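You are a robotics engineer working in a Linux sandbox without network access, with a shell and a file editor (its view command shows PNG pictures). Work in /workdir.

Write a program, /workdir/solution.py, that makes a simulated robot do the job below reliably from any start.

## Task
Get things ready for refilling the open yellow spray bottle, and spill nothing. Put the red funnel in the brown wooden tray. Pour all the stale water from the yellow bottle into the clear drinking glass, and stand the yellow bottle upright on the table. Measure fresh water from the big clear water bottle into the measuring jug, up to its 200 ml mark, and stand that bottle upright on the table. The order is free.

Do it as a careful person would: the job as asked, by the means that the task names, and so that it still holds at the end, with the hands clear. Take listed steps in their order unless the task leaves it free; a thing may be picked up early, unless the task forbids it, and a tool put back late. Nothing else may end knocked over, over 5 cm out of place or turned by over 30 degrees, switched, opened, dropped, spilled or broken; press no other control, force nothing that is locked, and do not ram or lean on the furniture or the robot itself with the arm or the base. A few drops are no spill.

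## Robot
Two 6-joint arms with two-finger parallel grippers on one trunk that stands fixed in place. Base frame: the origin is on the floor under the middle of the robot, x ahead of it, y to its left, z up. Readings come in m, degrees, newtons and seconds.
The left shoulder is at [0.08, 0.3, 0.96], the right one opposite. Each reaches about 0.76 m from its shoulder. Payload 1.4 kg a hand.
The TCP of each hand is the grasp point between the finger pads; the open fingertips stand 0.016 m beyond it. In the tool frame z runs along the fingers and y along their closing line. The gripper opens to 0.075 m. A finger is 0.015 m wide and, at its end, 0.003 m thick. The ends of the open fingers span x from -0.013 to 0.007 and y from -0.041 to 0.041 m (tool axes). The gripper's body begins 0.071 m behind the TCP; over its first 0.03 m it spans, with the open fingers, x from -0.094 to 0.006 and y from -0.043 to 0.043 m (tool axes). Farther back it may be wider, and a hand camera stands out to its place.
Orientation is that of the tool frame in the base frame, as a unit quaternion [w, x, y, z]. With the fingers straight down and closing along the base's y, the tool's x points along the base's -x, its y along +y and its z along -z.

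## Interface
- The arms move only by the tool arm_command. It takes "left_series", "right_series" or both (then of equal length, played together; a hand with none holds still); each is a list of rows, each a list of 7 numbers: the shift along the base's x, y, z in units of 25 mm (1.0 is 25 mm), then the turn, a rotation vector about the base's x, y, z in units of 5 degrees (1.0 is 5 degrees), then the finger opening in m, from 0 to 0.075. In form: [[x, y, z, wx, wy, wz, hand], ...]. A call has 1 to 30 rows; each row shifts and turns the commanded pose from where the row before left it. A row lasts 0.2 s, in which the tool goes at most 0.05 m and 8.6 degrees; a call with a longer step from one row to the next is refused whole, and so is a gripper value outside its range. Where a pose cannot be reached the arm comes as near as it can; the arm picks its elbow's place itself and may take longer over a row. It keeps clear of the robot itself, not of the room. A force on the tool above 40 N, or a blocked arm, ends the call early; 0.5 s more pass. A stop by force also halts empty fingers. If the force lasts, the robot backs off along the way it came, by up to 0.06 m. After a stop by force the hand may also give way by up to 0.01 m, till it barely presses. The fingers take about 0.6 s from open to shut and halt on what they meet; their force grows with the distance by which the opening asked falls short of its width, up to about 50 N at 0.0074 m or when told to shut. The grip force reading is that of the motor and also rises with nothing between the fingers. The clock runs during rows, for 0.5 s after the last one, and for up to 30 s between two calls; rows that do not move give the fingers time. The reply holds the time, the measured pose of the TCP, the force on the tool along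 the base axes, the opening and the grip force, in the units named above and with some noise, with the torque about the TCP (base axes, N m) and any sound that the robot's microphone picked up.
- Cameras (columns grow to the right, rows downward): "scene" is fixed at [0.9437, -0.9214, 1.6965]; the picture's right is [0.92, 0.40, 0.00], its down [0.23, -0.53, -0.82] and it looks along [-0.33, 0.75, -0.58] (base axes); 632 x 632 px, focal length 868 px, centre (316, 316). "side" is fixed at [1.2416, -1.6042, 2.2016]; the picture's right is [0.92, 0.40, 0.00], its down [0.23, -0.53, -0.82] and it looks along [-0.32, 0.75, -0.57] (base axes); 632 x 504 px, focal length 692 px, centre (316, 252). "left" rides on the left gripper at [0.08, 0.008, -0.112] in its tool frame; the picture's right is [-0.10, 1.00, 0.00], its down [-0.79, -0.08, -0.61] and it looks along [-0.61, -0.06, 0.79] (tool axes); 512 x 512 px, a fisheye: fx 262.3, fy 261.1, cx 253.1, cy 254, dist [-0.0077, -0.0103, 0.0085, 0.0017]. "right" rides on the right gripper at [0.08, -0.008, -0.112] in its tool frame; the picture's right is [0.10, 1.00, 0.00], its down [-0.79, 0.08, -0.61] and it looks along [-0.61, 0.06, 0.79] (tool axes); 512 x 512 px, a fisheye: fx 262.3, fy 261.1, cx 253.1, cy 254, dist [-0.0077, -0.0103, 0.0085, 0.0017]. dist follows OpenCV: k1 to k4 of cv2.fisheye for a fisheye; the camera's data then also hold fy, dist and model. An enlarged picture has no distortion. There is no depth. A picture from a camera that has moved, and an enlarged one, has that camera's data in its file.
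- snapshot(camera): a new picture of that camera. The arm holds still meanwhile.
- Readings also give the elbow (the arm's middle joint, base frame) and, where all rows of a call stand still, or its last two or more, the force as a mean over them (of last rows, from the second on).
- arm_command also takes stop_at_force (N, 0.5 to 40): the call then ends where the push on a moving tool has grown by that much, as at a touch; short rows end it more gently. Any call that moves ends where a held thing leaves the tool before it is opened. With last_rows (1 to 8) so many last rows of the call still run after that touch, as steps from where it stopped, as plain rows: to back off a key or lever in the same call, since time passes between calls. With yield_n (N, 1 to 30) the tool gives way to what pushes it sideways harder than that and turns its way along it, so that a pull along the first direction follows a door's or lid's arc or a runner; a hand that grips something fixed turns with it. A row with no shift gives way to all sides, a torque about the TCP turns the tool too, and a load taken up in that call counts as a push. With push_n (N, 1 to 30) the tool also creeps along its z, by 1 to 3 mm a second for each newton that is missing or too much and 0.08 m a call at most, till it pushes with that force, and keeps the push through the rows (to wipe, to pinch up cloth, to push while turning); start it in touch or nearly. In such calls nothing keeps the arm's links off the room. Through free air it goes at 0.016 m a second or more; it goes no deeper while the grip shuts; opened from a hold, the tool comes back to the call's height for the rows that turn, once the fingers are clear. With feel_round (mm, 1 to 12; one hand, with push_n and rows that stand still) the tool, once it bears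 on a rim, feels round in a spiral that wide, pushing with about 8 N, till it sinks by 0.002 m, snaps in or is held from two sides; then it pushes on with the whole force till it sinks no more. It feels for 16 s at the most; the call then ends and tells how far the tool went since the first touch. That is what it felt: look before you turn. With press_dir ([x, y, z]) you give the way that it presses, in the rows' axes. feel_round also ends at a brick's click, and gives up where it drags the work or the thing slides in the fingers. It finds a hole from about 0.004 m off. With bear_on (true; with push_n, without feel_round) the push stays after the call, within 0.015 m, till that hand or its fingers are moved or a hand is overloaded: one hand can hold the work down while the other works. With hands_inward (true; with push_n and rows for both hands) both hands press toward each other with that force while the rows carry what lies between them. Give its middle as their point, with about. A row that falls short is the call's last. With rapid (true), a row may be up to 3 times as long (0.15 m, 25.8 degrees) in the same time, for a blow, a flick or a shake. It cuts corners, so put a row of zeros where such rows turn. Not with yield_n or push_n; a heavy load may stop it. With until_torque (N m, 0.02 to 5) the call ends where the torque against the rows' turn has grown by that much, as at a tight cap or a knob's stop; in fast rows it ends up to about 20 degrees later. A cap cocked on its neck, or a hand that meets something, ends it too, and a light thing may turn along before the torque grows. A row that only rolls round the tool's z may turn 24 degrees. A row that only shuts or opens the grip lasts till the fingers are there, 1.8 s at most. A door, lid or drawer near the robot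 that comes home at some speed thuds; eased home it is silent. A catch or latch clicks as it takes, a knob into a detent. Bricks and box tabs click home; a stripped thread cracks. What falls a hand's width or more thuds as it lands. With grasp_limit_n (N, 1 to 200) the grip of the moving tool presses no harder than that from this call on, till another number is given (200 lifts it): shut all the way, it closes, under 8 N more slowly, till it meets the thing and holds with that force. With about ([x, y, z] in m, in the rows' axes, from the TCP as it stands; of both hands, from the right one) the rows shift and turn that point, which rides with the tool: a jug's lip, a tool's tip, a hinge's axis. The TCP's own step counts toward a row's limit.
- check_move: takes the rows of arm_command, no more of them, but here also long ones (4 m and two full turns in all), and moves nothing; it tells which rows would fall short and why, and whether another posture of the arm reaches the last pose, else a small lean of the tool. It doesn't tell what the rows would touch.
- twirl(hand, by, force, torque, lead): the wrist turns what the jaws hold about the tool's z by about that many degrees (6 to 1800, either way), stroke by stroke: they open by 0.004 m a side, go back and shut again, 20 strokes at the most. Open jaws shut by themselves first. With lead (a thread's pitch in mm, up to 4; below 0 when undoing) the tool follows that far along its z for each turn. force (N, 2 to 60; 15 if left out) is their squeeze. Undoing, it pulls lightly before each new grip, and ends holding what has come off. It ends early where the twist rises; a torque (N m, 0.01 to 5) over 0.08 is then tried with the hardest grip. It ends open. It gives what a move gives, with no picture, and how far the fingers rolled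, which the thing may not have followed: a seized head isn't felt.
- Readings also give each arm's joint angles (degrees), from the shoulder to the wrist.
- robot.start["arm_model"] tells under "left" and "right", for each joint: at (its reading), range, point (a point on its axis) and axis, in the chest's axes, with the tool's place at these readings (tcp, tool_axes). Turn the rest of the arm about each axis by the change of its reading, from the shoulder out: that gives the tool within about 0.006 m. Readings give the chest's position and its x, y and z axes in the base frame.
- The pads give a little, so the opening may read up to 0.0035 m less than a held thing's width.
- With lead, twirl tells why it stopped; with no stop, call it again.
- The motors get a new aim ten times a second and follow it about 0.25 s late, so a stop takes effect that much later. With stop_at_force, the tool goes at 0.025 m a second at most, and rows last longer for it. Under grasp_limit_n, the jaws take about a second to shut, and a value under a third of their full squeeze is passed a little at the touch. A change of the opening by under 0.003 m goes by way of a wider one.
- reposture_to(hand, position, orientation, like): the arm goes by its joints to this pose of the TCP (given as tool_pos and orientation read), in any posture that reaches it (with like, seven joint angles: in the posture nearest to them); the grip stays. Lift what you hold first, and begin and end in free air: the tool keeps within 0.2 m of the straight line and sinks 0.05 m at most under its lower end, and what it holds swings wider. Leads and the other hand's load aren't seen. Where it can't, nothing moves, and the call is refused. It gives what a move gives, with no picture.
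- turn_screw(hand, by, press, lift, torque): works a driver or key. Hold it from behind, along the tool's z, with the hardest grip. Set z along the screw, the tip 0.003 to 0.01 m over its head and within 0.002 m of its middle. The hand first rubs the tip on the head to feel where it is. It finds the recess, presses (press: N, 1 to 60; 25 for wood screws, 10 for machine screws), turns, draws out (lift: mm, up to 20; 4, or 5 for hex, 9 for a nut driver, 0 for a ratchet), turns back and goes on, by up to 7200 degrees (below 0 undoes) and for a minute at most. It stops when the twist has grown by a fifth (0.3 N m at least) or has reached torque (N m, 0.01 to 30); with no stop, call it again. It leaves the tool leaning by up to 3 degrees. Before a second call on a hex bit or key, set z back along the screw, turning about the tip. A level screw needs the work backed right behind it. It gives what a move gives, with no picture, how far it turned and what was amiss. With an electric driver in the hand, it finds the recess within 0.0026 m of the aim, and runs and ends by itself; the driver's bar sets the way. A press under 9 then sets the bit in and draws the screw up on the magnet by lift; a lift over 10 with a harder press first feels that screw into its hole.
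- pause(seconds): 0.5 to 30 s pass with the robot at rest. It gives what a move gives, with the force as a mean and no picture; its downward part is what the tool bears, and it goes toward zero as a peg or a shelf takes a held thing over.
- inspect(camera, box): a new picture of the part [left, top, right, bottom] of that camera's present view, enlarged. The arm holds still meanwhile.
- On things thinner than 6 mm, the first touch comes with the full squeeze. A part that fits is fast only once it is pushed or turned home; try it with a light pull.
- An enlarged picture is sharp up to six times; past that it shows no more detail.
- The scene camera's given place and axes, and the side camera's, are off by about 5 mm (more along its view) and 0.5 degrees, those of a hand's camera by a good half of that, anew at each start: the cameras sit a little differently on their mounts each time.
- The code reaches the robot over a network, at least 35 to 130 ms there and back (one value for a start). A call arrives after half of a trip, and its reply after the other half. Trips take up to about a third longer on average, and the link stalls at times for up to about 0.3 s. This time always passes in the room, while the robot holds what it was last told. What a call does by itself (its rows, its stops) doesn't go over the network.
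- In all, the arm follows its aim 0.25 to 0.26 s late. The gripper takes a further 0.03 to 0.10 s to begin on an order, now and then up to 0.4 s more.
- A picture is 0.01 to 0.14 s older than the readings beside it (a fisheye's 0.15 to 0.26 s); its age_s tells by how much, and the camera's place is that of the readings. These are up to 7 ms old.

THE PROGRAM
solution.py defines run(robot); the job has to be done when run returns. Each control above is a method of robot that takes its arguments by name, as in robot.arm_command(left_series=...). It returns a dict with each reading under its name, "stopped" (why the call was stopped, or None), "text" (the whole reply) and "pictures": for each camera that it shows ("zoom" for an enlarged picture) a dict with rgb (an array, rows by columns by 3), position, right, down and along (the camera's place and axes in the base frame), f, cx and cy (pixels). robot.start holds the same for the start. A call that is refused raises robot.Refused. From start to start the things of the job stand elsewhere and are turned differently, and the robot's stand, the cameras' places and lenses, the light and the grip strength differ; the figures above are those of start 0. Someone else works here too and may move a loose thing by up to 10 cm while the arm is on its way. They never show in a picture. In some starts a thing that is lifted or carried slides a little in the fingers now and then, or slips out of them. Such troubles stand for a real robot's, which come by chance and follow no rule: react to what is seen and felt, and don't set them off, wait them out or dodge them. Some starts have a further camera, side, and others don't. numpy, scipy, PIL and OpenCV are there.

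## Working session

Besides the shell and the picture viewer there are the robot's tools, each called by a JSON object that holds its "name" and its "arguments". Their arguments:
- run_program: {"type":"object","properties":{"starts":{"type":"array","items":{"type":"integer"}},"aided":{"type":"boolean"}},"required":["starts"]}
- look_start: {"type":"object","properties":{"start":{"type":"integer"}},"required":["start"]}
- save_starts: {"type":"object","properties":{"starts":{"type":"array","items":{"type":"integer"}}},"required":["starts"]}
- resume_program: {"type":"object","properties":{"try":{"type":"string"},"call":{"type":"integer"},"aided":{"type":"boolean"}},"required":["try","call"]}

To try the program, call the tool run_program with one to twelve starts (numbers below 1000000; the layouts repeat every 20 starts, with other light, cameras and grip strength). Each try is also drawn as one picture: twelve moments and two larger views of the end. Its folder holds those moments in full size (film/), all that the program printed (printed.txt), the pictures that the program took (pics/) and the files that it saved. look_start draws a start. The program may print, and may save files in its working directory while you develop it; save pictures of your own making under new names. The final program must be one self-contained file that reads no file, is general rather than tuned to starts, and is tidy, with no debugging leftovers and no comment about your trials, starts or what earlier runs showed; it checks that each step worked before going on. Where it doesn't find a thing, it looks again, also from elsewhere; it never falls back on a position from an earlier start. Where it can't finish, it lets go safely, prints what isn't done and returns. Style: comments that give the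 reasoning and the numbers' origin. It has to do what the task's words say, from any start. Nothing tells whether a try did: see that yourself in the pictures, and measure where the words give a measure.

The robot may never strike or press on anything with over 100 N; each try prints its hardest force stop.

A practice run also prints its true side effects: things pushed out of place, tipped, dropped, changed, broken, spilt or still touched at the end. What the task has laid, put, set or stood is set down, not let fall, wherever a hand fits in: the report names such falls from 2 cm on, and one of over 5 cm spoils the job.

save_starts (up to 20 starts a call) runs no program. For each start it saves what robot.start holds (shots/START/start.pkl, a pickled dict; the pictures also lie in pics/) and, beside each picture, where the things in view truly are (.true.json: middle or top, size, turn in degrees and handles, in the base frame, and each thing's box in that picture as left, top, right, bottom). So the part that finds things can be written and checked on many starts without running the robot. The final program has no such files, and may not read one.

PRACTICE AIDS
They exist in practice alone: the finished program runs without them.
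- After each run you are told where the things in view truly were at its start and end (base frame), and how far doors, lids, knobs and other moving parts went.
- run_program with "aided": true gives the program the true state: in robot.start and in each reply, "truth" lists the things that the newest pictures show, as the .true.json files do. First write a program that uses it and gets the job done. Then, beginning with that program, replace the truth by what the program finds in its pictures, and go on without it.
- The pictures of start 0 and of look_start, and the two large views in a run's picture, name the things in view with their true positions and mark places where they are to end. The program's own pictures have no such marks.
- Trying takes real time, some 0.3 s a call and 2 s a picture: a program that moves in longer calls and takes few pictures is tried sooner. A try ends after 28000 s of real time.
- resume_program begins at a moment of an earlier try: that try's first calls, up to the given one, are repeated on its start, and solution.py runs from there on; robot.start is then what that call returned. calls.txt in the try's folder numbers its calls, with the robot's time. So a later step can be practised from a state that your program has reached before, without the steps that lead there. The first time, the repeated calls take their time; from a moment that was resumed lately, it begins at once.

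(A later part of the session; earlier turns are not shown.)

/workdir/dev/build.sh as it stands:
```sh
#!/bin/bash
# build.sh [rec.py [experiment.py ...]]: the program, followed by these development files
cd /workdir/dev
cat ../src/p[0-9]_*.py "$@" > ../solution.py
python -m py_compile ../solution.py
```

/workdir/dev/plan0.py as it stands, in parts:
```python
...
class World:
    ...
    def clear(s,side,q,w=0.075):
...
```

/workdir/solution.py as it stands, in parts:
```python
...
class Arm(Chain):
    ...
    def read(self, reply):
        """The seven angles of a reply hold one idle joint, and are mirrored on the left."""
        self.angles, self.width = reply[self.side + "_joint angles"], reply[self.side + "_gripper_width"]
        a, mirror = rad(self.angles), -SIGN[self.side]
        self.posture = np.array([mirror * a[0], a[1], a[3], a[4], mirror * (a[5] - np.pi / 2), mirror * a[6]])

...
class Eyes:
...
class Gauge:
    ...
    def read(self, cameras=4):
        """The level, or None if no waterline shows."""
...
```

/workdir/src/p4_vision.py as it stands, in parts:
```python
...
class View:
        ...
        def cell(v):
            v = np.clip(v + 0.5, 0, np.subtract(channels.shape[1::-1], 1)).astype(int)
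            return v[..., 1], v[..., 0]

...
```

View /workdir/runs/035_start136/film.png

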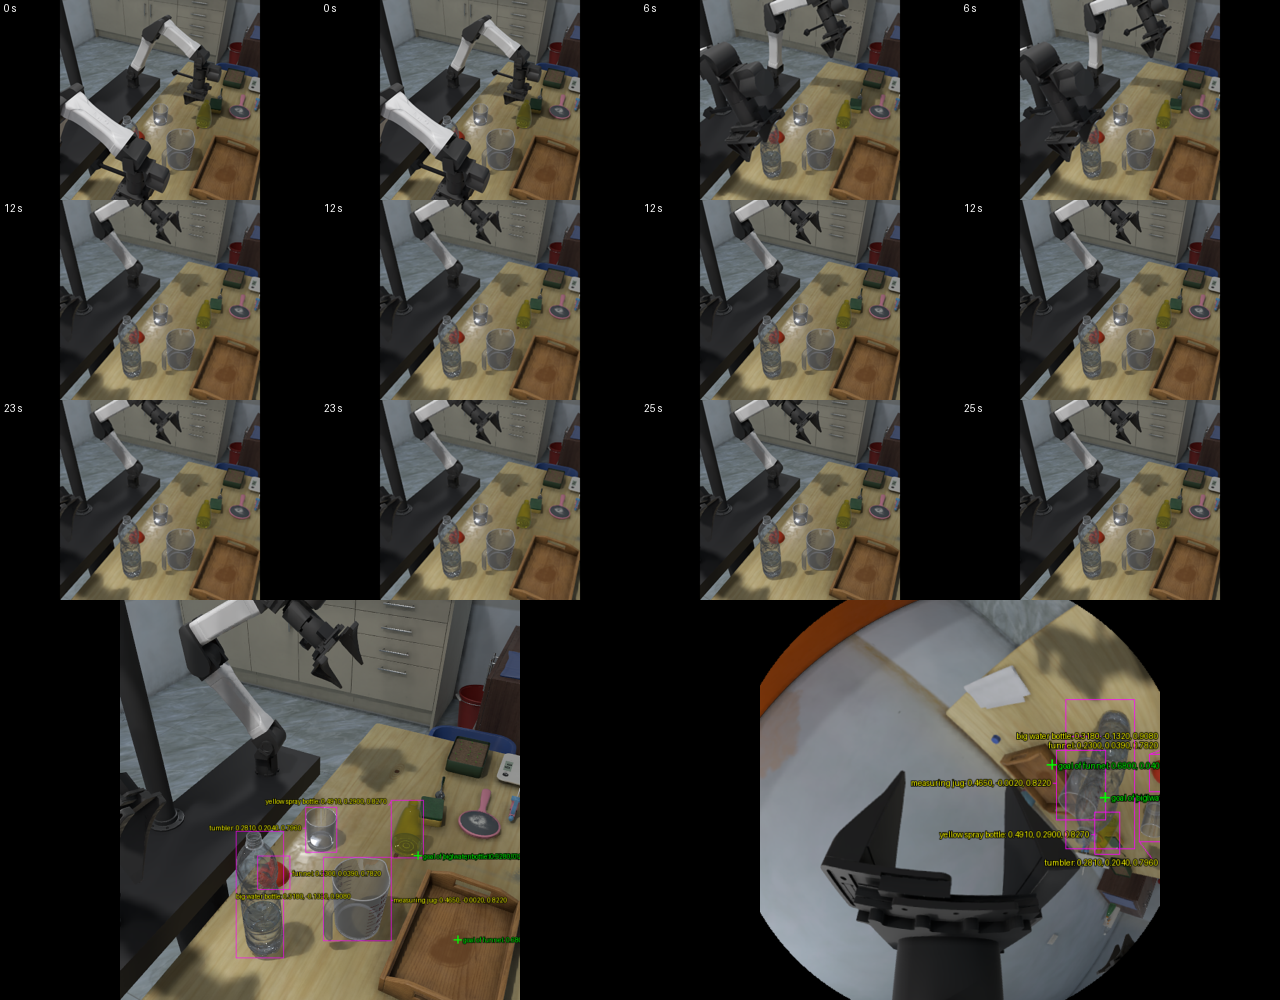

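```bash
cd /workdir; wc -l src/*.py solution.py; grep -n "def aims" -A70 solution.py | head -140; grep -n "def survey" -A70 solution.py
```

```text
   351 src/p1_geometry.py
   239 src/p2_room.py
   159 src/p3_plans.py
   220 src/p4_vision.py
   212 src/p5_arm.py
   284 src/p6_eyes.py
    91 src/p7_gauge.py
   388 src/p8_job.py
  1944 solution.py
  3888 total
918:def aims(view, things, slack):
919-    """The likeliest errors of the camera's pose, out of many that are drawn from the covariance slack."""
920-    eye, spread = view.camera.p, np.sqrt(np.trace(slack[3:, 3:]) / 3)
921-    draws = np.random.default_rng(0).normal(size=(int(np.clip(80000 * spread, 300, 4000)), 6)) * 1.4
922-    errors = draws @ np.linalg.cholesky(slack + 1e-12 * np.eye(6)).T
923-    turns, score, weight = turn(errors[:, 3:]), np.zeros(len(errors)), 1e-9
924-    for thing in things:
925-        points, normals, kinds = thing.contour(eye, 0.012)
926-        k = view.sees(points, thing)
927-        if k.sum() > 5:
928-            shifted = eye + (points[k] - eye - errors[:, None, :3]) @ turns
929-            tolerance = 0.25 * spread * norm(points[k].mean(0) - eye)
930-            evidence = view.evidence(thing.name, shifted, normals[k] @ turns, kinds[k], tolerance)
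931-            score += np.where(view.frames(shifted), evidence, 0.15).sum(1) / k.sum() ** 0.5
932-            weight += k.sum() ** 0.5
933-    score, found = score / weight - 0.001 * (draws**2).sum(1), []
934-    for _ in range(3):
935-        found.append(errors[score.argmax()])
936-        score[norm(errors[:, 3:] - found[-1][3:], axis=1) < 0.7 * spread] = -1
937-    return found
938-
939-
940-def agreement(views, thing, tolerance=0.001):
941-    """The views' agreement with a pose, weighed by how much each sees; and the most that one sees."""
942-    rating, share = np.array([view.agreement(thing, tolerance) for view in views]).T
943-    return (rating @ share + 0.03) / (share.sum() + 0.1), share.max()
944-
945-
946-def candidates(views, name, centre, half, stances, count):
947-    """The likeliest poses of a thing within a level rectangle; stances are the poses that it can have on a spot."""
948-    step = 0.016 if name == "tray" else 0.008
949-    axes = [np.arange(c - h, c + h, step) for c, h in zip(centre, half)]
950-    places = np.dstack([*np.meshgrid(*axes, indexing="ij"), np.full([len(a) for a in axes], centre[2])])
951-    score = np.zeros((len(stances),) + places.shape[:2], np.float32)
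952-    tiles = itertools.product(*(np.array_split(np.arange(len(a)), int(len(a) / 16) + 1) for a in axes))
953-    for (i, j), view in itertools.product(list(tiles), views):  # within a tile the outline hardly changes
954-        tile = places[np.ix_(i, j)].reshape(-1, 1, 3)
955-        middle = tile.mean((0, 1))
956-        for k, stance in enumerate(stances):
957-            points, normals, kinds = Thing(name, middle + stance.p, stance.R).contour(view.camera.p, max(step, 0.01))
958-            points = points + tile - middle
959-            seen = view.frames(points)
960-            if seen.any():
961-                e = view.evidence(name, points, normals, kinds, 0.6 * step)
962-                score[k][np.ix_(i, j)] += np.where(seen, e, 0.12).mean(1).reshape(len(i), len(j))
963-    best, found = score.max(0), []
964-    for _ in range(count):
965-        i, j = np.unravel_index(best.argmax(), best.shape)
966-        stance = stances[score[:, i, j].argmax()]
967-        found.append(Thing(name, places[i, j] + stance.p, stance.R))
968-        best[norm(places - places[i, j], axis=-1) < 3 * step] = -1
969-    return found
970-
971-
972-# ---------------------------------------------------------------------------
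973-# Moving an arm, and learning from its camera where it truly is.
974-# ---------------------------------------------------------------------------
975-
976-TIPS = Pose((0, 0, 0))
977-# The sizes of a chain's errors. The hand is said to be 2 to 6 degrees off, and most of that lies in the wrist.
978-ERRORS = np.r_[rad([0.3, 0.7, 0.3, 3, 3, 3]), 0.03, 0.03, 0.03, rad([0.8, 1.3, 0.8])]
979-SQUEEZE = 40  # N; from about 55 N on the thin wall of the big bottle cracks
980-# Under more than this (N) the soft wrist hangs so far behind its command that rows end as "blocked".
981-# Moves by the joints don't, so the big bottle is carried by those, in short steps.
982-HEAVY = 1.5
983-DRIFT = np.r_[rad([0.4, 0.3, 0.3, 0.25, 0.25, 0.25]), np.zeros(6)]  # of the errors, by play and sag over a metre's way
984-
985-
986-class Trouble(Exception):
987-    """A step did not work out; the job may be tried again from where things stand."""
988-
1409:    def survey(self):
1410-        """Calibrate the cameras and find the things; both arms are parked."""
1411-        views = [self.look(name) for name in self.fixed]
1412-        for view in views:
1413-            guess = aims(view, [BEAM], np.diag(np.square(CAMERA_SLACK)))[0]
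1414-            fit([(view, BEAM)], {view.camera: CAMERA_SLACK}, 0.005, guess)
1415-        for name in LOOSE:
1416-            found, sure = self.search(views, name, *WORKSPACE)
1417-            if sure > LIKELY:
1418-                self.room.things[name] = found
1419-        things = list(self.room.things.values())
1420-        pairs = [(view, thing) for view in views for thing in [BEAM, *things]]
1421-        pairs += [(closer, thing) for thing in things for closer in self.close_ups(views, thing)]
1422-        if "jug" in self.room.things:
1423-            jug = self.room.things["jug"]
1424-            jug.put(turn_jug([view for view, thing in pairs if thing is jug], jug))
1425-        fit(pairs, {**{view.camera: CAMERA_SLACK for view in views},
1426-                    **{thing: standing_slack(thing, 0.005) for thing in things}}, 0.004)
1427-        for arm in self.arms.values():
1428-            own = View(arm.side, self.robot.snapshot(camera=arm.side)["pictures"][arm.side], arm.mount, {})
1429-            fit([(own, Thing("fingers", (0, 0, 0)))], {arm.mount: [0.003] * 6}, 0.005)
1430-            views.append(View(arm.side, own.lens, arm.tool @ arm.mount, self.screens(arm.side)))
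1431-            self.locate_hand(arm, views[-1])
1432-        for thing in things:  # what the other cameras don't bear out was a mistake
1433-            if belief(views, thing)[0] < LIKELY:
1434-                del self.room.things[thing.name]
1435-        self.room.missing = set(LOOSE) - set(self.room.things)
1436-        return views
1437-
1438-    def seek(self, views):
1439-        """Search the whole table for the things that are missing."""
1440-        for name in sorted(self.room.missing, key=LOOSE.index):
1441-            found, sure = self.search(views, name, *WORKSPACE)
1442-            if sure > LIKELY:
1443-                self.enter(views, found)
1444-                self.room.missing.remove(name)
1445-
1446-    def map_table(self, views):
1447-        """Mark the wall, and as clutter the patches that differ in hue from the table in every view."""
1448-        tray = self.room.things["tray"]
1449-        back = tray.R[:, 1] * np.sign(tray.R[0, 1])
1450-        self.room.wall = back, back @ tray.p + 0.19
1451-        cells = np.dstack([*(MAP_CORNER[:, None, None] + (np.indices(MAP_SIZE) + 0.5) * CELL), np.full(MAP_SIZE, TABLE + 0.01)])
1452-        centres, radii = joined([thing.balls() for thing in self.room.things.values() if thing is not tray])
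1453-        bare = from_box((cells - tray.p) @ tray.R, (0, 0, 0), (0.16, 0.11, 1)) > 0.06
1454-        odd, shown = bare.copy(), np.zeros(MAP_SIZE, int)
1455-        for view in views:
1456-            seen = bare & view.sees(cells) & in_sight(view.camera.p, cells, centres, radii + 0.02)
1457-            near = seen & (norm(cells - tray.p + 0.25 * back, axis=-1) < 0.3)
1458-            if near.any():
1459-                hue = view.sample(cells)[..., 1:]
1460-                odd &= ~seen | (norm(hue - np.median(hue[near], 0), axis=-1) > 0.22)
1461-                shown += seen
1462-        odd = cv2.morphologyEx(np.uint8(odd & (shown > 0)), cv2.MORPH_OPEN, np.ones((3, 3)))
1463-        _, patches, stats, _ = cv2.connectedComponentsWithStats(odd)
1464-        clutter = (patches > 0) & (stats[patches, cv2.CC_STAT_AREA] < 400)  # a larger patch is the floor
1465-        self.room.open_table = np.minimum(cv2.distanceTransform(np.uint8(~clutter), cv2.DIST_L2, 5) * CELL, 1)
1466-
1467-
1468-# ---------------------------------------------------------------------------
1469-# Reading a level: the waterline is a circle on the inner wall, at the same height all round.
1470-# ---------------------------------------------------------------------------
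1471-
1472-WALL = 0.0024  # thickness of the jug's and the glass's walls, and of the jug's floor
1473-MARK = 0.0294  # height of the jug's 200 ml mark
1474-# The levels that are tried; lower down, the ring of the foot gets in the way.
1475-LEVELS = {"jug": np.arange(0.012, 0.055, 0.0002), "glass": np.arange(0.016, 0.07, 0.0002)}
1476-
1477-
1478-def millilitres(level):
1479-    return 1e6 * np.pi * (SHAPES["jug"].radius((level + WALL) / 2) - WALL) ** 2 * (level - WALL)
```

```bash
cd /workdir; cat dev/fake2.py; grep -n "^class View" -A135 solution.py
```

```text
# dry run on a kinematic stand-in with start pictures only
import sys,importlib.util,os; from lib import *
class Fake:
    class Refused(Exception): pass
    def __init__(s,n):
        s.start=start(n); s.start['truth']=list(truth(n).values()); s.pose={h:forward(h,read_joints(s.start,h)) for h in SIGN}; s.t=0; s.calls=0; s.w={h:.075 for h in SIGN}
    def reply(s):
        r=dict(s.start); r['time']=round(s.t,1)
        for h in SIGN:
            q=deg(solve(h,s.pose[h])); g=-SIGN[h]; r[h+'_joint angles']=[g*q[0],q[1],0,q[2],q[3],90+g*q[4],g*q[5]]; r[h+'_gripper_width']=s.w[h]
        return r
    def arm_command(s,**k):
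        s.calls+=1; s.t+=.5
        for h in SIGN:
            assert len(k.get(h+'_series',[]))<=30
            for row in k.get(h+'_series',[]):
                assert norm(row[:3])<=2 and norm(row[3:6])*5<=8.6,row
                s.pose[h].nudge(np.r_[np.array(row[:3])*.025,rad(row[3:6])*5]); s.t+=.2
                if row[6]>0: s.w[h]=row[6]
                elif s.w[h] in (.075,.05): z=s.pose[h].p[2]; s.w[h]=.0146 if z<.82 else .06 if z<.9 else .065
        r=s.reply(); r['pictures']={}; return r
    def reposture_to(s,hand,position,orientation,like):
        s.calls+=1; s.t+=.8; s.pose[hand]=Pose(position,Rotation.from_quat(np.roll(orientation,-1)).as_matrix()); r=s.reply(); r['pictures']={}; return r
    def snapshot(s,camera): r=s.reply(); r['pictures']={camera:s.start['pictures'][camera]}; return r
    def inspect(s,camera,box): return {'pictures':{'zoom':s.start['pictures'][camera]}}
if __name__=='__main__':
    os.chdir('/tmp'); sp=importlib.util.spec_from_file_location('sol','/workdir/solution.py'); m=importlib.util.module_from_spec(sp); sp.loader.exec_module(m)
    m.Eyes.locate_hand=lambda *a:None; m.Arm.blur=lambda *a:.001; m.Eyes.locate_load=lambda *a:1.; m.confirmed=lambda *a:True
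    f=Fake(int(sys.argv[1])); f.v=0
    def read(s,n=4): f.v+=.002; return min(.012+f.v,.0295)
    m.Gauge.read=read; m.Gauge.evidence=lambda s,v:0*s.levels
    def survey(s):
        s.room.things={n:m.Thing(n,t.p,t.R) for n,t in true_things(truth(int(sys.argv[1]))).items()}; return [s.look(c) for c in s.fixed]
    m.Eyes.survey=survey; m.fit=lambda *a:None
    m.Arm.lower=lambda s,goal:s.glide(s.reach(goal))
    Fake.pause=lambda s,seconds:dict(s.reply(),pictures={})
    m.run(f); print(f.t,f.calls)
768:class View:
769-    """A picture, the pose of its camera, and by name the spheres of what may hide things in it."""
770-
771-    def __init__(self, name, picture, camera, screens):
772-        self.name, self.lens, self.camera, self.screens = name, picture, camera, screens
773-        self.fisheye = picture.get("model") == "fisheye"
774-        log = np.log(cv2.GaussianBlur(picture["rgb"].astype(np.float32), (0, 0), 0.8) + 12)
775-        red, green, blue = log[..., 0], log[..., 1], log[..., 2]
776-        self.channels = np.dstack([log.mean(2), (red + green) / 2 - blue, red - green])
777-        self.maps = {}
778-
779-    def project(self, points):
780-        d, lens = (points - self.camera.p) @ self.camera.R, self.lens
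781-        if self.fisheye:
782-            r = np.hypot(d[..., :1], d[..., 1:2]) + 1e-12
783-            angle = np.arctan2(r, d[..., 2:])
784-            scale = angle * np.polyval([*lens["dist"][::-1], 1], angle**2) / r
785-        else:
786-            scale = 1 / np.maximum(d[..., 2:], 1e-3)
787-        return d[..., :2] * scale * (lens["f"], lens.get("fy", lens["f"])) + (lens["cx"], lens["cy"])
788-
789-    def sample(self, points):
790-        u = self.project(points).astype(np.float32)
791-        return cv2.remap(self.channels, u[..., 0], u[..., 1], cv2.INTER_LINEAR, borderMode=cv2.BORDER_REPLICATE)
792-
793-    def frames(self, points):
794-        """Which points lie in the picture (a fisheye's round picture ends 62 degrees off its axis)."""
795-        u, size = self.project(points), self.channels.shape[1::-1]
796-        return ((u > 3) & (u < np.subtract(size, 4))).all(-1) & (unit(points - self.camera.p) @ self.camera.R[:, 2] > 0.47)
797-
798-    def sees(self, points, thing=None):
799-        """Which points, of this thing if any, are in the picture and not hidden."""
800-        screens = [spheres for name, spheres in self.screens.items() if thing is None or name != thing.name]
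801-        return self.frames(points) & in_sight(self.camera.p, points, *joined(screens))
802-
803-    def pixel(self, points):
804-        """The size of a pixel at these points."""
805-        sight = points - self.camera.p
806-        slant = 1 if self.fisheye else np.abs(unit(sight) @ self.camera.R[:, 2]) ** 1.5
807-        return norm(sight, axis=-1) / self.lens["f"] * slant
808-
809-    def edges(self, thing, reach):
810-        """For each visible point of the outline, the offsets and strengths of the edges near it."""
811-        points, normals, kinds = thing.contour(self.camera.p)
812-        seen = self.sees(points, thing)
813-        if seen.sum() < 6:
814-            return None
815-        points, normals, kinds = points[seen], normals[seen], kinds[seen]
816-        pixel = np.maximum(self.pixel(points), 0.0004)
817-        n = int(min(reach / np.median(pixel), 40)) + 4
818-        offsets = np.arange(-n, n + 1) * pixel[:, None]
819-        strip = self.sample(points[:, None] + offsets[..., None] * normals[:, None])
820-        step, ridge = np.zeros_like(strip), np.zeros(strip.shape[:2])
821-        step[:, 1:-1] = strip[:, :-2] - strip[:, 2:]
822-        edge = norm(step * CHANNEL_WEIGHT, axis=-1) + 0.4 * np.clip(step @ TINTS[thing.name], -0.3, 0.6)
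823-        w, white = int(np.clip(round(0.002 / np.median(pixel)), 2, 4)), strip @ (1, -0.7, 0)
824-        before, after = white[:, :-2 * w], white[:, 2 * w:]
825-        ridge[:, w:-w] = 2 * white[:, w:-w] - np.maximum(before, after) - (before + after) / 2
826-        answer = np.maximum(np.where(kinds[:, None] == RIDGE, ridge, edge), 0)
827-        peak = np.zeros(answer.shape, bool)
828-        peak[:, 1:-1] = (answer[:, 1:-1] > answer[:, :-2]) & (answer[:, 1:-1] >= answer[:, 2:])
829-        rows, best = np.arange(len(points))[:, None], np.clip(np.argsort(-answer * peak, 1)[:, :6], 1, 2 * n - 1)
830-        a, b, c = (answer[rows, best + k] for k in (-1, 0, 1))
831-        offset = (best - n + np.clip((a - c) / (2 * (a - 2 * b + c) - 1e-9), -0.5, 0.5)) * pixel[:, None]
832-        strength = peak[rows, best] * b**2 / (b**2 + 0.12**2)
833-        return SimpleNamespace(points=points, normals=normals, pixel=pixel, offset=offset, strength=strength,
834-                               share=seen.mean())
835-
836-    def agreement(self, thing, tolerance=0.001):
837-        """The share of the visible outline that lies on edges, and the share that is visible."""
838-        e = self.edges(thing, 3 * tolerance)
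839-        if e is None:
840-            return 0.0, 0.0
841-        near = np.exp(-0.5 * (e.offset / np.hypot(e.pixel, tolerance)[:, None]) ** 2)
842-        return (e.strength * near).max(1).mean(), e.share
843-
844-    def blurred(self, blur):
845-        """Maps of the edges in eight directions, and the channels, spread by so many pixels."""
846-        if blur not in self.maps:
847-            smooth = cv2.GaussianBlur(self.channels, (0, 0), blur * 0.3) * CHANNEL_WEIGHT * max(1, blur / 2) / 4
848-            gx, gy = cv2.Sobel(smooth, -1, 1, 0), cv2.Sobel(smooth, -1, 0, 1)
849-            xx, yy, xy = (gx * gx).sum(2), (gy * gy).sum(2), (gx * gy).sum(2)
850-            disc = cv2.getStructuringElement(cv2.MORPH_ELLIPSE, (2 * round(blur * 0.7) + 1,) * 2)
851-            maps = []
852-            for a in np.arange(8) * np.pi / 4:
853-                e = np.maximum((xx - yy) * float(np.cos(a)) + 2 * xy * float(np.sin(a)) - 0.3 * (xx + yy), 0)
854-                maps.append(cv2.GaussianBlur(cv2.dilate(e / (e + 0.1**2), disc), (0, 0), blur / 2))
855-            self.maps[blur] = np.array(maps), cv2.GaussianBlur(self.channels, (0, 0), blur / 2)
856-        return self.maps[blur]
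857-
858-    def evidence(self, name, points, normals, kinds, tolerance):
859-        """A coarse rating of many outlines at once (first axis), point by point."""
860-        pixel = np.median(self.pixel(points[len(points) // 2]))
861-        edges, channels = self.blurred(int(np.clip(round(tolerance / pixel), 1, 12)))
862-        u = self.project(points)
863-        out = self.project(points + normals * (0.003 + tolerance)) - u
864-        along = self.project(points + np.cross(normals, points - self.camera.p) * 0.001) - u
865-        direction = np.round(np.arctan2(along[..., 1], along[..., 0]) * 8 / np.pi + 4).astype(int) % 8
866-
867-        def cell(v):
868-            v = np.clip(v + 0.5, 0, np.subtract(channels.shape[1::-1], 1)).astype(int)
869-            return v[..., 1], v[..., 0]
870-
871-        tint, edge = channels @ np.float32(TINTS[name]), edges[(direction, *cell(u))]
872-        contrast = np.clip(tint[cell(u - out)] - tint[cell(u + out)], -0.5, 1)
873-        return np.where(kinds == RIDGE, edge, (edge + contrast) / 2)
874-
875-
876-def fit(pairs, slack, reach, guess=0.0):
877-    """Move the poses in slack so that the outlines of (view, thing) pairs come onto edges.
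878-
879-    slack gives each pose's six uncertainties (0 holds it fast), or their covariance; guess is a first step,
880-    and reach how far off the outlines may be after it. Every point is drawn to all edges near it,
881-    ever more choosily. Returns the information matrix: how firmly the edges hold the poses.
882-    """
883-    poses = list(slack)
884-    prior = block_diag(*(np.diag(np.square(s)) if np.ndim(s) == 1 else s for s in slack.values()))
885-    moved, firmness = np.zeros(len(prior)), np.zeros_like(prior)
886-
887-    def move(step):
888-        moved[:] += step
889-        for pose, part in zip(poses, step.reshape(-1, 6)):
890-            pose.nudge(part)
891-
892-    move(moved + guess)
893-    for reach in np.maximum(reach / np.array([1, 2, 4]), 0.002):
894-        rows, found = [], []
895-        for view, thing in pairs:
896-            e = view.edges(thing, 1.5 * reach)
897-            if e is not None:
898-                signs = [(pose is thing) - (pose is view.camera) for pose in poses]
899-                rows.append(np.hstack([sign * np.c_[e.normals, np.cross(e.points - pose.p, e.normals)]
900-                                       for sign, pose in zip(signs, poses)]))
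901-                found.append(e)
902-        if not rows:
903-            break
```

```bash
cd /workdir; cat runs/035_start136/pics/009_zoom.json; echo; cat runs/035_start136/pics/020_left.json; echo; ls runs/035_start132/pics | grep png | head -30; grep -n "def look" -A25 solution.py; grep -n "def close_ups" -A22 solution.py; grep -n "def locate_hand" -A32 solution.py; grep -n "^def run" -A50 solution.py; grep -n "def in_sight" -A14 solution.py
```

```text
{"position": [0.6791, -0.61, 1.6031], "right": [0.8935, 0.449, 0.0], "down": [0.2811, -0.5594, -0.7798], "along": [-0.3501, 0.6968, -0.626], "f": 3234.2, "cx": 649.7, "cy": -145.8, "age_s": 0.082}
{"position": [0.146, 0.408, 1.1914], "right": [0.3881, 0.7321, 0.5598], "down": [-0.0685, -0.5828, 0.8098], "along": [0.919, -0.3526, -0.176], "f": 262.3, "cx": 253.1, "cy": 254.0, "fy": 261.1, "dist": [-0.0077, -0.0103, 0.0085, 0.0017], "model": "fisheye", "age_s": 0.194}
000_left.png
000_right.png
000_scene.png
000_side.png
007_scene.png
008_side.png
009_zoom.png
011_zoom.png
012_zoom.png
013_zoom.png
014_zoom.png
015_zoom.png
016_zoom.png
017_zoom.png
018_zoom.png
019_zoom.png
020_left.png
021_right.png
024_right.png
026_scene.png
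027_side.png
029_scene.png
030_side.png
033_right.png
034_scene.png
036_right.png
038_right.png
044_right.png
049_right.png
056_scene.png
1271:    def look(self, name):
1272-        picture = self.robot.snapshot(camera=name)["pictures"][name]
1273-        if name in self.fixed:
1274-            return View(name, picture, self.fixed[name], self.screens(name))
1275-        arm = self.arms[name]
1276-        view = View(name, picture, arm.tool @ arm.mount, self.screens(name))
1277-        self.locate_hand(arm, view)
1278-        return view
1279-
1280-    def enlarge(self, view, centre, half):
1281-        """A new, enlarged picture of a place that the view shows, from the same camera."""
1282-        square = np.array(list(itertools.product((-half, half), (-half, half), [0]))) @ view.camera.R.T
1283-        corners, size = view.project(centre + square), view.channels.shape[1::-1]
1284-        box = np.r_[np.maximum(corners.min(0), 0), np.minimum(corners.max(0), size)]
1285-        picture = self.robot.inspect(camera=view.name, box=box.round().astype(int).tolist())["pictures"]["zoom"]
1286-        return View(view.name, picture, view.camera, self.screens(view.name))
1287-
1288-    def close_ups(self, views, thing):
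1289-        """Enlarged pictures of a thing from those of the room's cameras that see it."""
1290-        middle, half = thing.p + thing.R[:, 2] * thing.shape.height / 2, max(0.55 * thing.shape.height, 0.11)
1291-        return [self.enlarge(view, middle, half) for view in views
1292-                if view.name in self.fixed and thing.name != "tray" and view.sees(middle, thing)]
1293-
1294-    def locate_hand(self, arm, view):
1295-        """Correct the arm's model by its camera's picture of the known things.
1296-
--
1382:    def look_round(self):
1383-        return [self.look(name) for name in [*self.fixed, *SIGN]]
1384-
1385-    def review(self, *cameras):
1386-        """Check that the things stand where they did, through these cameras and as many more as it takes."""
1387-        views = [self.look(name) for name in cameras]
1388-        spare = [name for name in [*self.fixed, *SIGN] if name not in cameras]
1389-        doubtful = self.room.standing()
1390-        while True:
1391-            doubtful = [thing for thing in doubtful if not confirmed(views, thing)]
1392-            if not doubtful or not spare:
1393-                break
1394-            views.append(self.look(spare.pop(0)))
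1395-        changes = self.changes(views, doubtful)
1396-        if changes:  # a thing that was seen on the move has to be measured again at rest
1397-            self.robot.pause(seconds=1.5)
1398-            views = self.look_round()
1399-            changes = self.changes(views, doubtful)
1400-        for name, found in changes.items():
1401-            if found is None:
1402-                self.room.missing.add(name)
1403-            else:
1404-                self.enter(views, found)
1405-        if changes:
1406-            raise Moved(f"the {' and the '.join(changes)} did not stay in place")
1407-        return views
1288:    def close_ups(self, views, thing):
1289-        """Enlarged pictures of a thing from those of the room's cameras that see it."""
1290-        middle, half = thing.p + thing.R[:, 2] * thing.shape.height / 2, max(0.55 * thing.shape.height, 0.11)
1291-        return [self.enlarge(view, middle, half) for view in views
1292-                if view.name in self.fixed and thing.name != "tray" and view.sees(middle, thing)]
1293-
1294-    def locate_hand(self, arm, view):
1295-        """Correct the arm's model by its camera's picture of the known things.
1296-
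1297-        If these are not near where the model has them, all that was learnt is put in doubt. The wider
1298-        the search, the more things have to bear out what it finds.
1299-        """
1300-        things, expected = [BEAM, *self.room.standing()], arm.tool @ arm.mount
1301-        for doubt in (arm.doubt, arm.doubt + arm.first_doubt):
1302-            slack, options = arm.slack(arm.mount, arm.posture, doubt), []
1303-            spread = deg(np.sqrt(np.trace(slack[3:, 3:]) / 3))
1304-            for guess in [0.0, *(aims(view, things, slack) if spread > 0.3 else [])]:
1305-                firmness = fit([(view, thing) for thing in things], {view.camera: slack}, 0.008, guess)
1306-                ratings, shares = np.transpose([view.agreement(thing) for thing in things])
1307-                options.append(((ratings - ABSENT) @ shares, shares @ (ratings > LIKELY), copy.copy(view.camera), firmness))
1308-                view.camera.put(expected)
1309-            _, borne_out, camera, firmness = max(options, key=lambda option: option[0])
1310-            if borne_out > np.interp(spread, (0.7, 2), (0.25, 1.3)):
1294:    def locate_hand(self, arm, view):
1295-        """Correct the arm's model by its camera's picture of the known things.
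1296-
1297-        If these are not near where the model has them, all that was learnt is put in doubt. The wider
1298-        the search, the more things have to bear out what it finds.
1299-        """
1300-        things, expected = [BEAM, *self.room.standing()], arm.tool @ arm.mount
1301-        for doubt in (arm.doubt, arm.doubt + arm.first_doubt):
1302-            slack, options = arm.slack(arm.mount, arm.posture, doubt), []
1303-            spread = deg(np.sqrt(np.trace(slack[3:, 3:]) / 3))
1304-            for guess in [0.0, *(aims(view, things, slack) if spread > 0.3 else [])]:
1305-                firmness = fit([(view, thing) for thing in things], {view.camera: slack}, 0.008, guess)
1306-                ratings, shares = np.transpose([view.agreement(thing) for thing in things])
1307-                options.append(((ratings - ABSENT) @ shares, shares @ (ratings > LIKELY), copy.copy(view.camera), firmness))
1308-                view.camera.put(expected)
1309-            _, borne_out, camera, firmness = max(options, key=lambda option: option[0])
1310-            if borne_out > np.interp(spread, (0.7, 2), (0.25, 1.3)):
1311-                arm.doubt = doubt
1312-                arm.learn(camera, firmness)
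1313-                view.camera.put(camera)
1314-                view.screens = self.screens(view.name)
1315-                return
1316-            if shares.sum() < 1.5:
1317-                return
1318-
1319-    def locate_load(self, arm, views):
1320-        """Find how the held thing lies in the fingers; it may have slid down in them, or swung between their pads."""
1321-        expected, options = arm.held, []
1322-        slid = [expected.shifted(-UP * way) for way in np.arange(1, 6) * 0.013]
1323-        swung = [arm.tool @ Pose((0, 0, 0), about(1, angle)) @ arm.load for angle in rad([5, -5, 10, -10, 16, -16, 24, -24])]
1324-        for guess in [expected, *slid, *swung]:
1325-            held = expected.at(guess)
1326-            fit([(view, held) for view in views], {held: [0.005] * 3 + [0.05] * 3}, 0.01)
1941:def run(robot):
1942-    job = Job(robot)
1943-    job.attempt(job.prepare)
1944-    job.work()
423:def in_sight(eye, points, centres, radii):
424-    """Which points are not hidden from the eye by the spheres."""
425-    centres, sight = centres - eye, points - eye
426-    along = unit(sight) @ centres.T
427-    nearest = np.clip(along, 0, norm(sight, axis=-1, keepdims=True))
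428-    return ((centres**2).sum(-1) - 2 * nearest * along + nearest**2 > radii**2).all(-1)
429-
430-
431-def posts_of(thing):
432-    if thing.fallen:
433-        centres, radii = thing.balls()
434-        return np.c_[centres[:, :2], radii, centres[:, 2] + radii]
435-    posts = np.array(POSTS[thing.name]) / 1000
436-    centres = thing.carry(posts[:, :3] * [1, 1, 0])
437-    return np.c_[centres[:, :2], posts[:, 2], thing.p[2] + posts[:, 3]]
```

```bash
cd /workdir; export OMP_NUM_THREADS=1; grep -n "def search" -A22 solution.py; cat > /tmp/m2.py <<'EOF'
import re
s=open('/workdir/dev/mem.py').read()
s=s.replace("m.aims=aims","""m.aims=aims
s0=m.Eyes.search
def search(self,views,name,*a):
    t=time.time(); r=s0(self,views,name,*a); print(' search',name,rss(),[(v.channels.shape,sorted(v.maps),[x.dtype.name for x in list(v.maps.values())[0]]) for v in views],round(time.time()-t,2),np.round(r[0].p,4),round(r[1],4)); return r
m.Eyes.search=search""")
open('/workdir/dev/mem.py','w').write(s)
EOF
python /tmp/m2.py; cd dev; timeout 250 python mem.py 035_start136 | grep -v zoom
```

```text
1333:    def search(self, views, name, centre, half):
1334-        """The best pose of a thing within a rectangle, with its belief."""
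1335-        best, best_belief = None, 0
1336-        others = [thing for thing in self.room.things.values() if thing.name not in (name, "tray")]
1337-        may_lie = name == "funnel" and name in self.room.dropped
1338-        for stances in [TURNED if name == "tray" else UPRIGHT] + [LYING] * may_lie:
1339-            for thing in candidates(views, name, centre, half, stances, 5):
1340-                if name == "jug":
1341-                    thing = turn_jug(views, thing)
1342-                if name == "tray":
1343-                    thing = shift_tray(views, thing)
1344-                if name == "funnel":
1345-                    thing.p[2] += self.room.under(thing.p)[2] - centre[2]
1346-                fit([(view, thing) for view in views], {thing: standing_slack(thing, 0.01)}, 0.008)
1347-                taken = name != "tray" and any(norm((other.p - thing.p)[:2]) < 0.06 for other in others)
1348-                sure, share = belief(views, thing)
1349-                if not taken and share > 0.25 and sure > best_belief + 0.05 * thing.fallen:
1350-                    best, best_belief = thing, sure
1351-            if best_belief > SURE + 0.1:
1352-                break
1353-        return best, best_belief
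1354-
1355-    def enter(self, views, thing):
begin (82, 82)
scene (92, 93)
side (106, 106)
 aims (156, 156) 0.07 [ 0.001  0.001  0.007  0.007 -0.    -0.003]
 aims (166, 166) 0.04 [-0.     0.008 -0.001 -0.004  0.002  0.004]
 search funnel (289, 289) [((632, 632, 3), [1, 2, 3, 4, 5], ['float32', 'float32']), ((504, 632, 3), [1, 2, 3, 4, 5], ['float32', 'float32'])] 0.72 [0.23  0.045 0.75 ] 0.6675
 search yellow bottle (322, 322) [((632, 632, 3), [1, 2, 3, 4, 5, 6], ['float32', 'float32']), ((504, 632, 3), [1, 2, 3, 4, 5, 6], ['float32', 'float32'])] 0.55 [0.493 0.289 0.75 ] 0.7393
 search big bottle (363, 362) [((632, 632, 3), [1, 2, 3, 4, 5, 6, 7], ['float32', 'float32']), ((504, 632, 3), [1, 2, 3, 4, 5, 6, 7, 8], ['float32', 'float32'])] 0.79 [ 0.318 -0.132  0.75 ] 0.8078
 search jug (363, 362) [((632, 632, 3), [1, 2, 3, 4, 5, 6, 7], ['float32', 'float32']), ((504, 632, 3), [1, 2, 3, 4, 5, 6, 7, 8], ['float32', 'float32'])] 1.27 [0.47  0.011 0.75 ] 0.7837
 search glass (363, 362) [((632, 632, 3), [1, 2, 3, 4, 5, 6, 7], ['float32', 'float32']), ((504, 632, 3), [1, 2, 3, 4, 5, 6, 7, 8], ['float32', 'float32'])] 0.51 [0.281 0.204 0.75 ] 0.8594
 search tray (502, 502) [((632, 632, 3), [1, 2, 3, 4, 5, 6, 7, 8, 9, 10, 11, 12], ['float32', 'float32']), ((504, 632, 3), [1, 2, 3, 4, 5, 6, 7, 8, 9, 10, 11, 12], ['float32', 'float32'])] 3.05 [0.68  0.042 0.75 ] 0.6851
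left (529, 529)
 aims (598, 631) 0.51 [-0.013 -0.002 -0.008  0.019 -0.043  0.006]
end (235, 631)
```

```bash
cd /workdir; export OMP_NUM_THREADS=1; cp solution.py /tmp/old_solution.py; cat > /tmp/e1.py <<'EOF'
def sub(f,a,b):
    s=open(f).read(); assert s.count(a)==1,(f,a,s.count(a)); open(f,'w').write(s.replace(a,b))
v='/workdir/src/p4_vision.py'; e='/workdir/src/p6_eyes.py'
sub(v,'"""Maps of the edges in eight directions, and the channels, spread by so many pixels."""','"""Maps of the edges in eight directions (bytes, to save memory), and the channels, spread by so many pixels."""')
sub(v,"self.maps[blur] = np.array(maps), cv2","self.maps[blur] = np.uint8(255 * np.array(maps) + 0.5), cv2")
sub(v,"edges[(direction, *cell(u))]\n","edges[(direction, *cell(u))] / np.float32(255)\n")
sub(e,"""                break
        return best, best_belief
""","""                break
        for view in views:  # a wide search leaves many large maps behind
            view.maps.clear()
        return best, best_belief
""")
EOF
python /tmp/e1.py && dev/build.sh; diff /tmp/old_solution.py solution.py; sed -i 's/\[(v.channels.shape,sorted(v.maps),\[x.dtype.name for x in list(v.maps.values())\[0\]\]) for v in views\],//' dev/mem.py; cd dev; for r in 136 132; do (python mem.py 035_start$r /tmp/old_solution.py | grep -v zoom > /tmp/o$r.txt) & python mem.py 035_start$r | grep -v zoom > /tmp/n$r.txt; wait; cat /tmp/o$r.txt; echo ---; cat /tmp/n$r.txt; echo =======; done
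```

```text
845c845
<         """Maps of the edges in eight directions, and the channels, spread by so many pixels."""
---
>         """Maps of the edges in eight directions (bytes, to save memory), and the channels, spread by so many pixels."""
855c855
<             self.maps[blur] = np.array(maps), cv2.GaussianBlur(self.channels, (0, 0), blur / 2)
---
>             self.maps[blur] = np.uint8(255 * np.array(maps) + 0.5), cv2.GaussianBlur(self.channels, (0, 0), blur / 2)
871c871
<         tint, edge = channels @ np.float32(TINTS[name]), edges[(direction, *cell(u))]
---
>         tint, edge = channels @ np.float32(TINTS[name]), edges[(direction, *cell(u))] / np.float32(255)
1352a1353,1354
>         for view in views:  # a wide search leaves many large maps behind
>             view.maps.clear()
begin (90, 90)
scene (99, 100)
side (115, 115)
 aims (163, 163) 0.06 [ 0.001  0.001  0.007  0.007 -0.    -0.003]
 aims (173, 173) 0.04 [-0.     0.008 -0.001 -0.004  0.002  0.004]
 search funnel (296, 296) 0.68 [0.23  0.045 0.75 ] 0.6675
 search yellow bottle (329, 329) 0.53 [0.493 0.289 0.75 ] 0.7393
 search big bottle (370, 370) 0.91 [ 0.318 -0.132  0.75 ] 0.8078
 search jug (370, 370) 1.36 [0.47  0.011 0.75 ] 0.7837
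 search glass (370, 370) 0.51 [0.281 0.204 0.75 ] 0.8594
 search tray (509, 509) 2.94 [0.68  0.042 0.75 ] 0.6851
left (536, 536)
 aims (600, 640) 0.53 [-0.013 -0.002 -0.008  0.019 -0.043  0.006]
end (202, 640)
---
begin (82, 82)
scene (91, 93)
side (106, 106)
 aims (155, 165) 0.07 [ 0.001  0.001  0.007  0.007 -0.    -0.003]
 aims (165, 165) 0.04 [-0.     0.008 -0.001 -0.004  0.002  0.004]
 search funnel (192, 234) 0.69 [0.23  0.045 0.75 ] 0.6675
 search yellow bottle (212, 234) 0.84 [0.493 0.289 0.75 ] 0.7393
 search big bottle (214, 240) 1.34 [ 0.318 -0.132  0.75 ] 0.8078
 search jug (190, 240) 1.73 [0.47  0.011 0.75 ] 0.7837
 search glass (203, 240) 0.81 [0.281 0.204 0.75 ] 0.8594
 search tray (190, 276) 3.53 [0.68  0.042 0.75 ] 0.6851
left (190, 276)
 aims (232, 276) 0.49 [-0.013 -0.002 -0.008  0.019 -0.043  0.006]
end (190, 276)
=======
begin (90, 90)
scene (99, 101)
side (115, 115)
 aims (164, 164) 0.06 [ 0.005 -0.004  0.002 -0.005  0.004 -0.003]
 aims (174, 174) 0.04 [-0.001 -0.007  0.     0.011 -0.001 -0.004]
 search funnel (252, 252) 0.56 [ 0.315 -0.093  0.75 ] 0.6574
 search yellow bottle (252, 252) 0.44 [0.598 0.266 0.75 ] 0.6439
 search big bottle (273, 273) 0.69 [ 0.421 -0.266  0.75 ] 0.8417
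 search jug (273, 273) 1.31 [0.401 0.131 0.75 ] 0.7095
 search glass (273, 273) 0.54 [0.226 0.169 0.75 ] 0.7858
 search tray (378, 378) 2.57 [0.68  0.039 0.75 ] 0.747
left (409, 409)
 aims (466, 505) 0.52 [ 0.     0.002 -0.004  0.008 -0.004 -0.024]
right (466, 505)
 aims (484, 524) 0.41 [ 0.002 -0.001 -0.012  0.083  0.096 -0.025]
end (159, 524)
---
begin (82, 82)
scene (91, 93)
side (106, 106)
 aims (155, 165) 0.09 [ 0.005 -0.004  0.002 -0.005  0.004 -0.003]
 aims (165, 165) 0.04 [-0.001 -0.007  0.     0.011 -0.001 -0.004]
 search funnel (140, 210) 0.53 [ 0.315 -0.093  0.75 ] 0.6574
 search yellow bottle (140, 210) 0.65 [0.598 0.266 0.75 ] 0.6439
 search big bottle (142, 213) 0.96 [ 0.421 -0.266  0.75 ] 0.8417
 search jug (142, 213) 1.59 [0.401 0.131 0.75 ] 0.7095
 search glass (142, 213) 0.82 [0.226 0.169 0.75 ] 0.7858
 search tray (150, 218) 2.7 [0.68  0.039 0.75 ] 0.747
left (165, 218)
 aims (229, 256) 0.51 [ 0.     0.002 -0.004  0.008 -0.004 -0.024]
right (229, 256)
 aims (232, 261) 0.45 [ 0.002 -0.001 -0.012  0.083  0.096 -0.025]
end (143, 261)
=======
```

```bash
cd /workdir; export OMP_NUM_THREADS=1; (cd dev; timeout 200 python fake2.py 3 | tail -8) & cat dev/ck1.py; for d in runs/035_start13[23]; do ls $d/pics/*zoom*.png | tail -8 | xargs -n1 basename | tr '\n' ' '; echo; cat $d/printed.txt; done; sed -n 1,40p dev/common.py; wait
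```

```text
from rl import *
import sys
ims=[]
for run in sys.argv[1:]:
    L=load(run); I=[i for i in pics(L,name='inspect') if L[i]['tag'].startswith(('stream','measure'))]
    last={}
    for i in I[-4:]: last[L[i]['kw']['camera']]=i
    hand=[c for c in last if c in SIGN]; i=last[hand[0]] if hand else I[-1]
    v=view_of(L,i); jug=things_of(L,i)['jug']
    c=v.name; ref=L[pics(L,1,i,cam=[c],name='snapshot')[-1]]['reply']['pictures'][c]; v.camera=v.camera@camera_pose(ref).inv()@camera_pose(v.lens); v.screens['load']=held_of(L,i).balls()
    fit([(v,jug)],{v.camera:[.003]*3+[.01]*3},.007)
    # rectify: a virtual upright camera at the same eye
    eye=v.camera.p; c=jug.p+UP*.04; z=unit(c-eye); x=unit(np.cross(z,UP)); y=np.cross(z,x)
    gx,gy=np.meshgrid(np.linspace(-.065,.065,480),np.linspace(-.05,.06,400))
    u=v.project(c+gx[...,None]*x+gy[...,None]*y).astype(np.float32)
    im=cv2.remap(v.lens['rgb'],u[...,0],u[...,1],cv2.INTER_CUBIC).astype(float)
    lo,hi=np.percentile(im,(1,99.5)); im=np.clip((im-lo)/(hi-lo)*255,0,255).astype(np.uint8)
    P=waterline(jug,eye,MARK)[0][0][[0,8,24,40,56,64]]; d=P-eye; d=d/(d@z)[:,None]*norm(c-eye)
    for a,b in zip(d@x,d@y): cv2.circle(im,(int((a+.065)/.13*479),int((b+.05)/.11*399)),2,(0,255,0),-1)
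    ims.append(label(im,run[4:]+' '+L[i]['kw']['camera']+' %.2f'%v.agreement(jug)[0]))
save('a.png',grid(ims,4 if len(ims)>6 else 3))
411_zoom.png 415_zoom.png 420_zoom.png 424_zoom.png 428_zoom.png 429_zoom.png 468_zoom.png 469_zoom.png 
Done: putting the funnel in the tray.
Done: emptying the yellow bottle into the glass and standing it up.
Done: measuring 200 ml into the jug and standing the big bottle up.
The jug holds about 198 ml.
452_zoom.png 456_zoom.png 457_zoom.png 461_zoom.png 462_zoom.png 463_zoom.png 464_zoom.png 497_zoom.png 
Done: putting the funnel in the tray.
Done: emptying the yellow bottle into the glass and standing it up.
Done: measuring 200 ml into the jug and standing the big bottle up.
The jug holds about 201 ml.
import json, pickle, glob, os, numpy as np, cv2
def truth(s):
    T={}
    for f in sorted(glob.glob(f'/workdir/shots/{s}/pics/*.true.json')):
        for t in json.load(open(f))['things']:
            T.setdefault(t['name'],t)
    return T
def start(s): return pickle.load(open(f'/workdir/shots/{s}/start.pkl','rb'))
def grid(ims,n):
    h=max(i.shape[0] for i in ims); w=max(i.shape[1] for i in ims)
    r=(len(ims)+n-1)//n
    o=np.zeros((r*h,n*w,3),np.uint8)
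    for k,i in enumerate(ims):
        o[k//n*h:k//n*h+i.shape[0],k%n*w:k%n*w+i.shape[1]]=i
    return o
def save(name,rgb): cv2.imwrite('/workdir/view/'+name,np.ascontiguousarray(rgb[...,::-1]))
Trouble: the water was not seen to come to rest in the glass.
Done: putting the funnel in the tray.
Done: emptying the yellow bottle into the glass and standing it up.
Done: measuring 200 ml into the jug and standing the big bottle up.
The jug holds about 200 ml.
355.1999999999951 269
```

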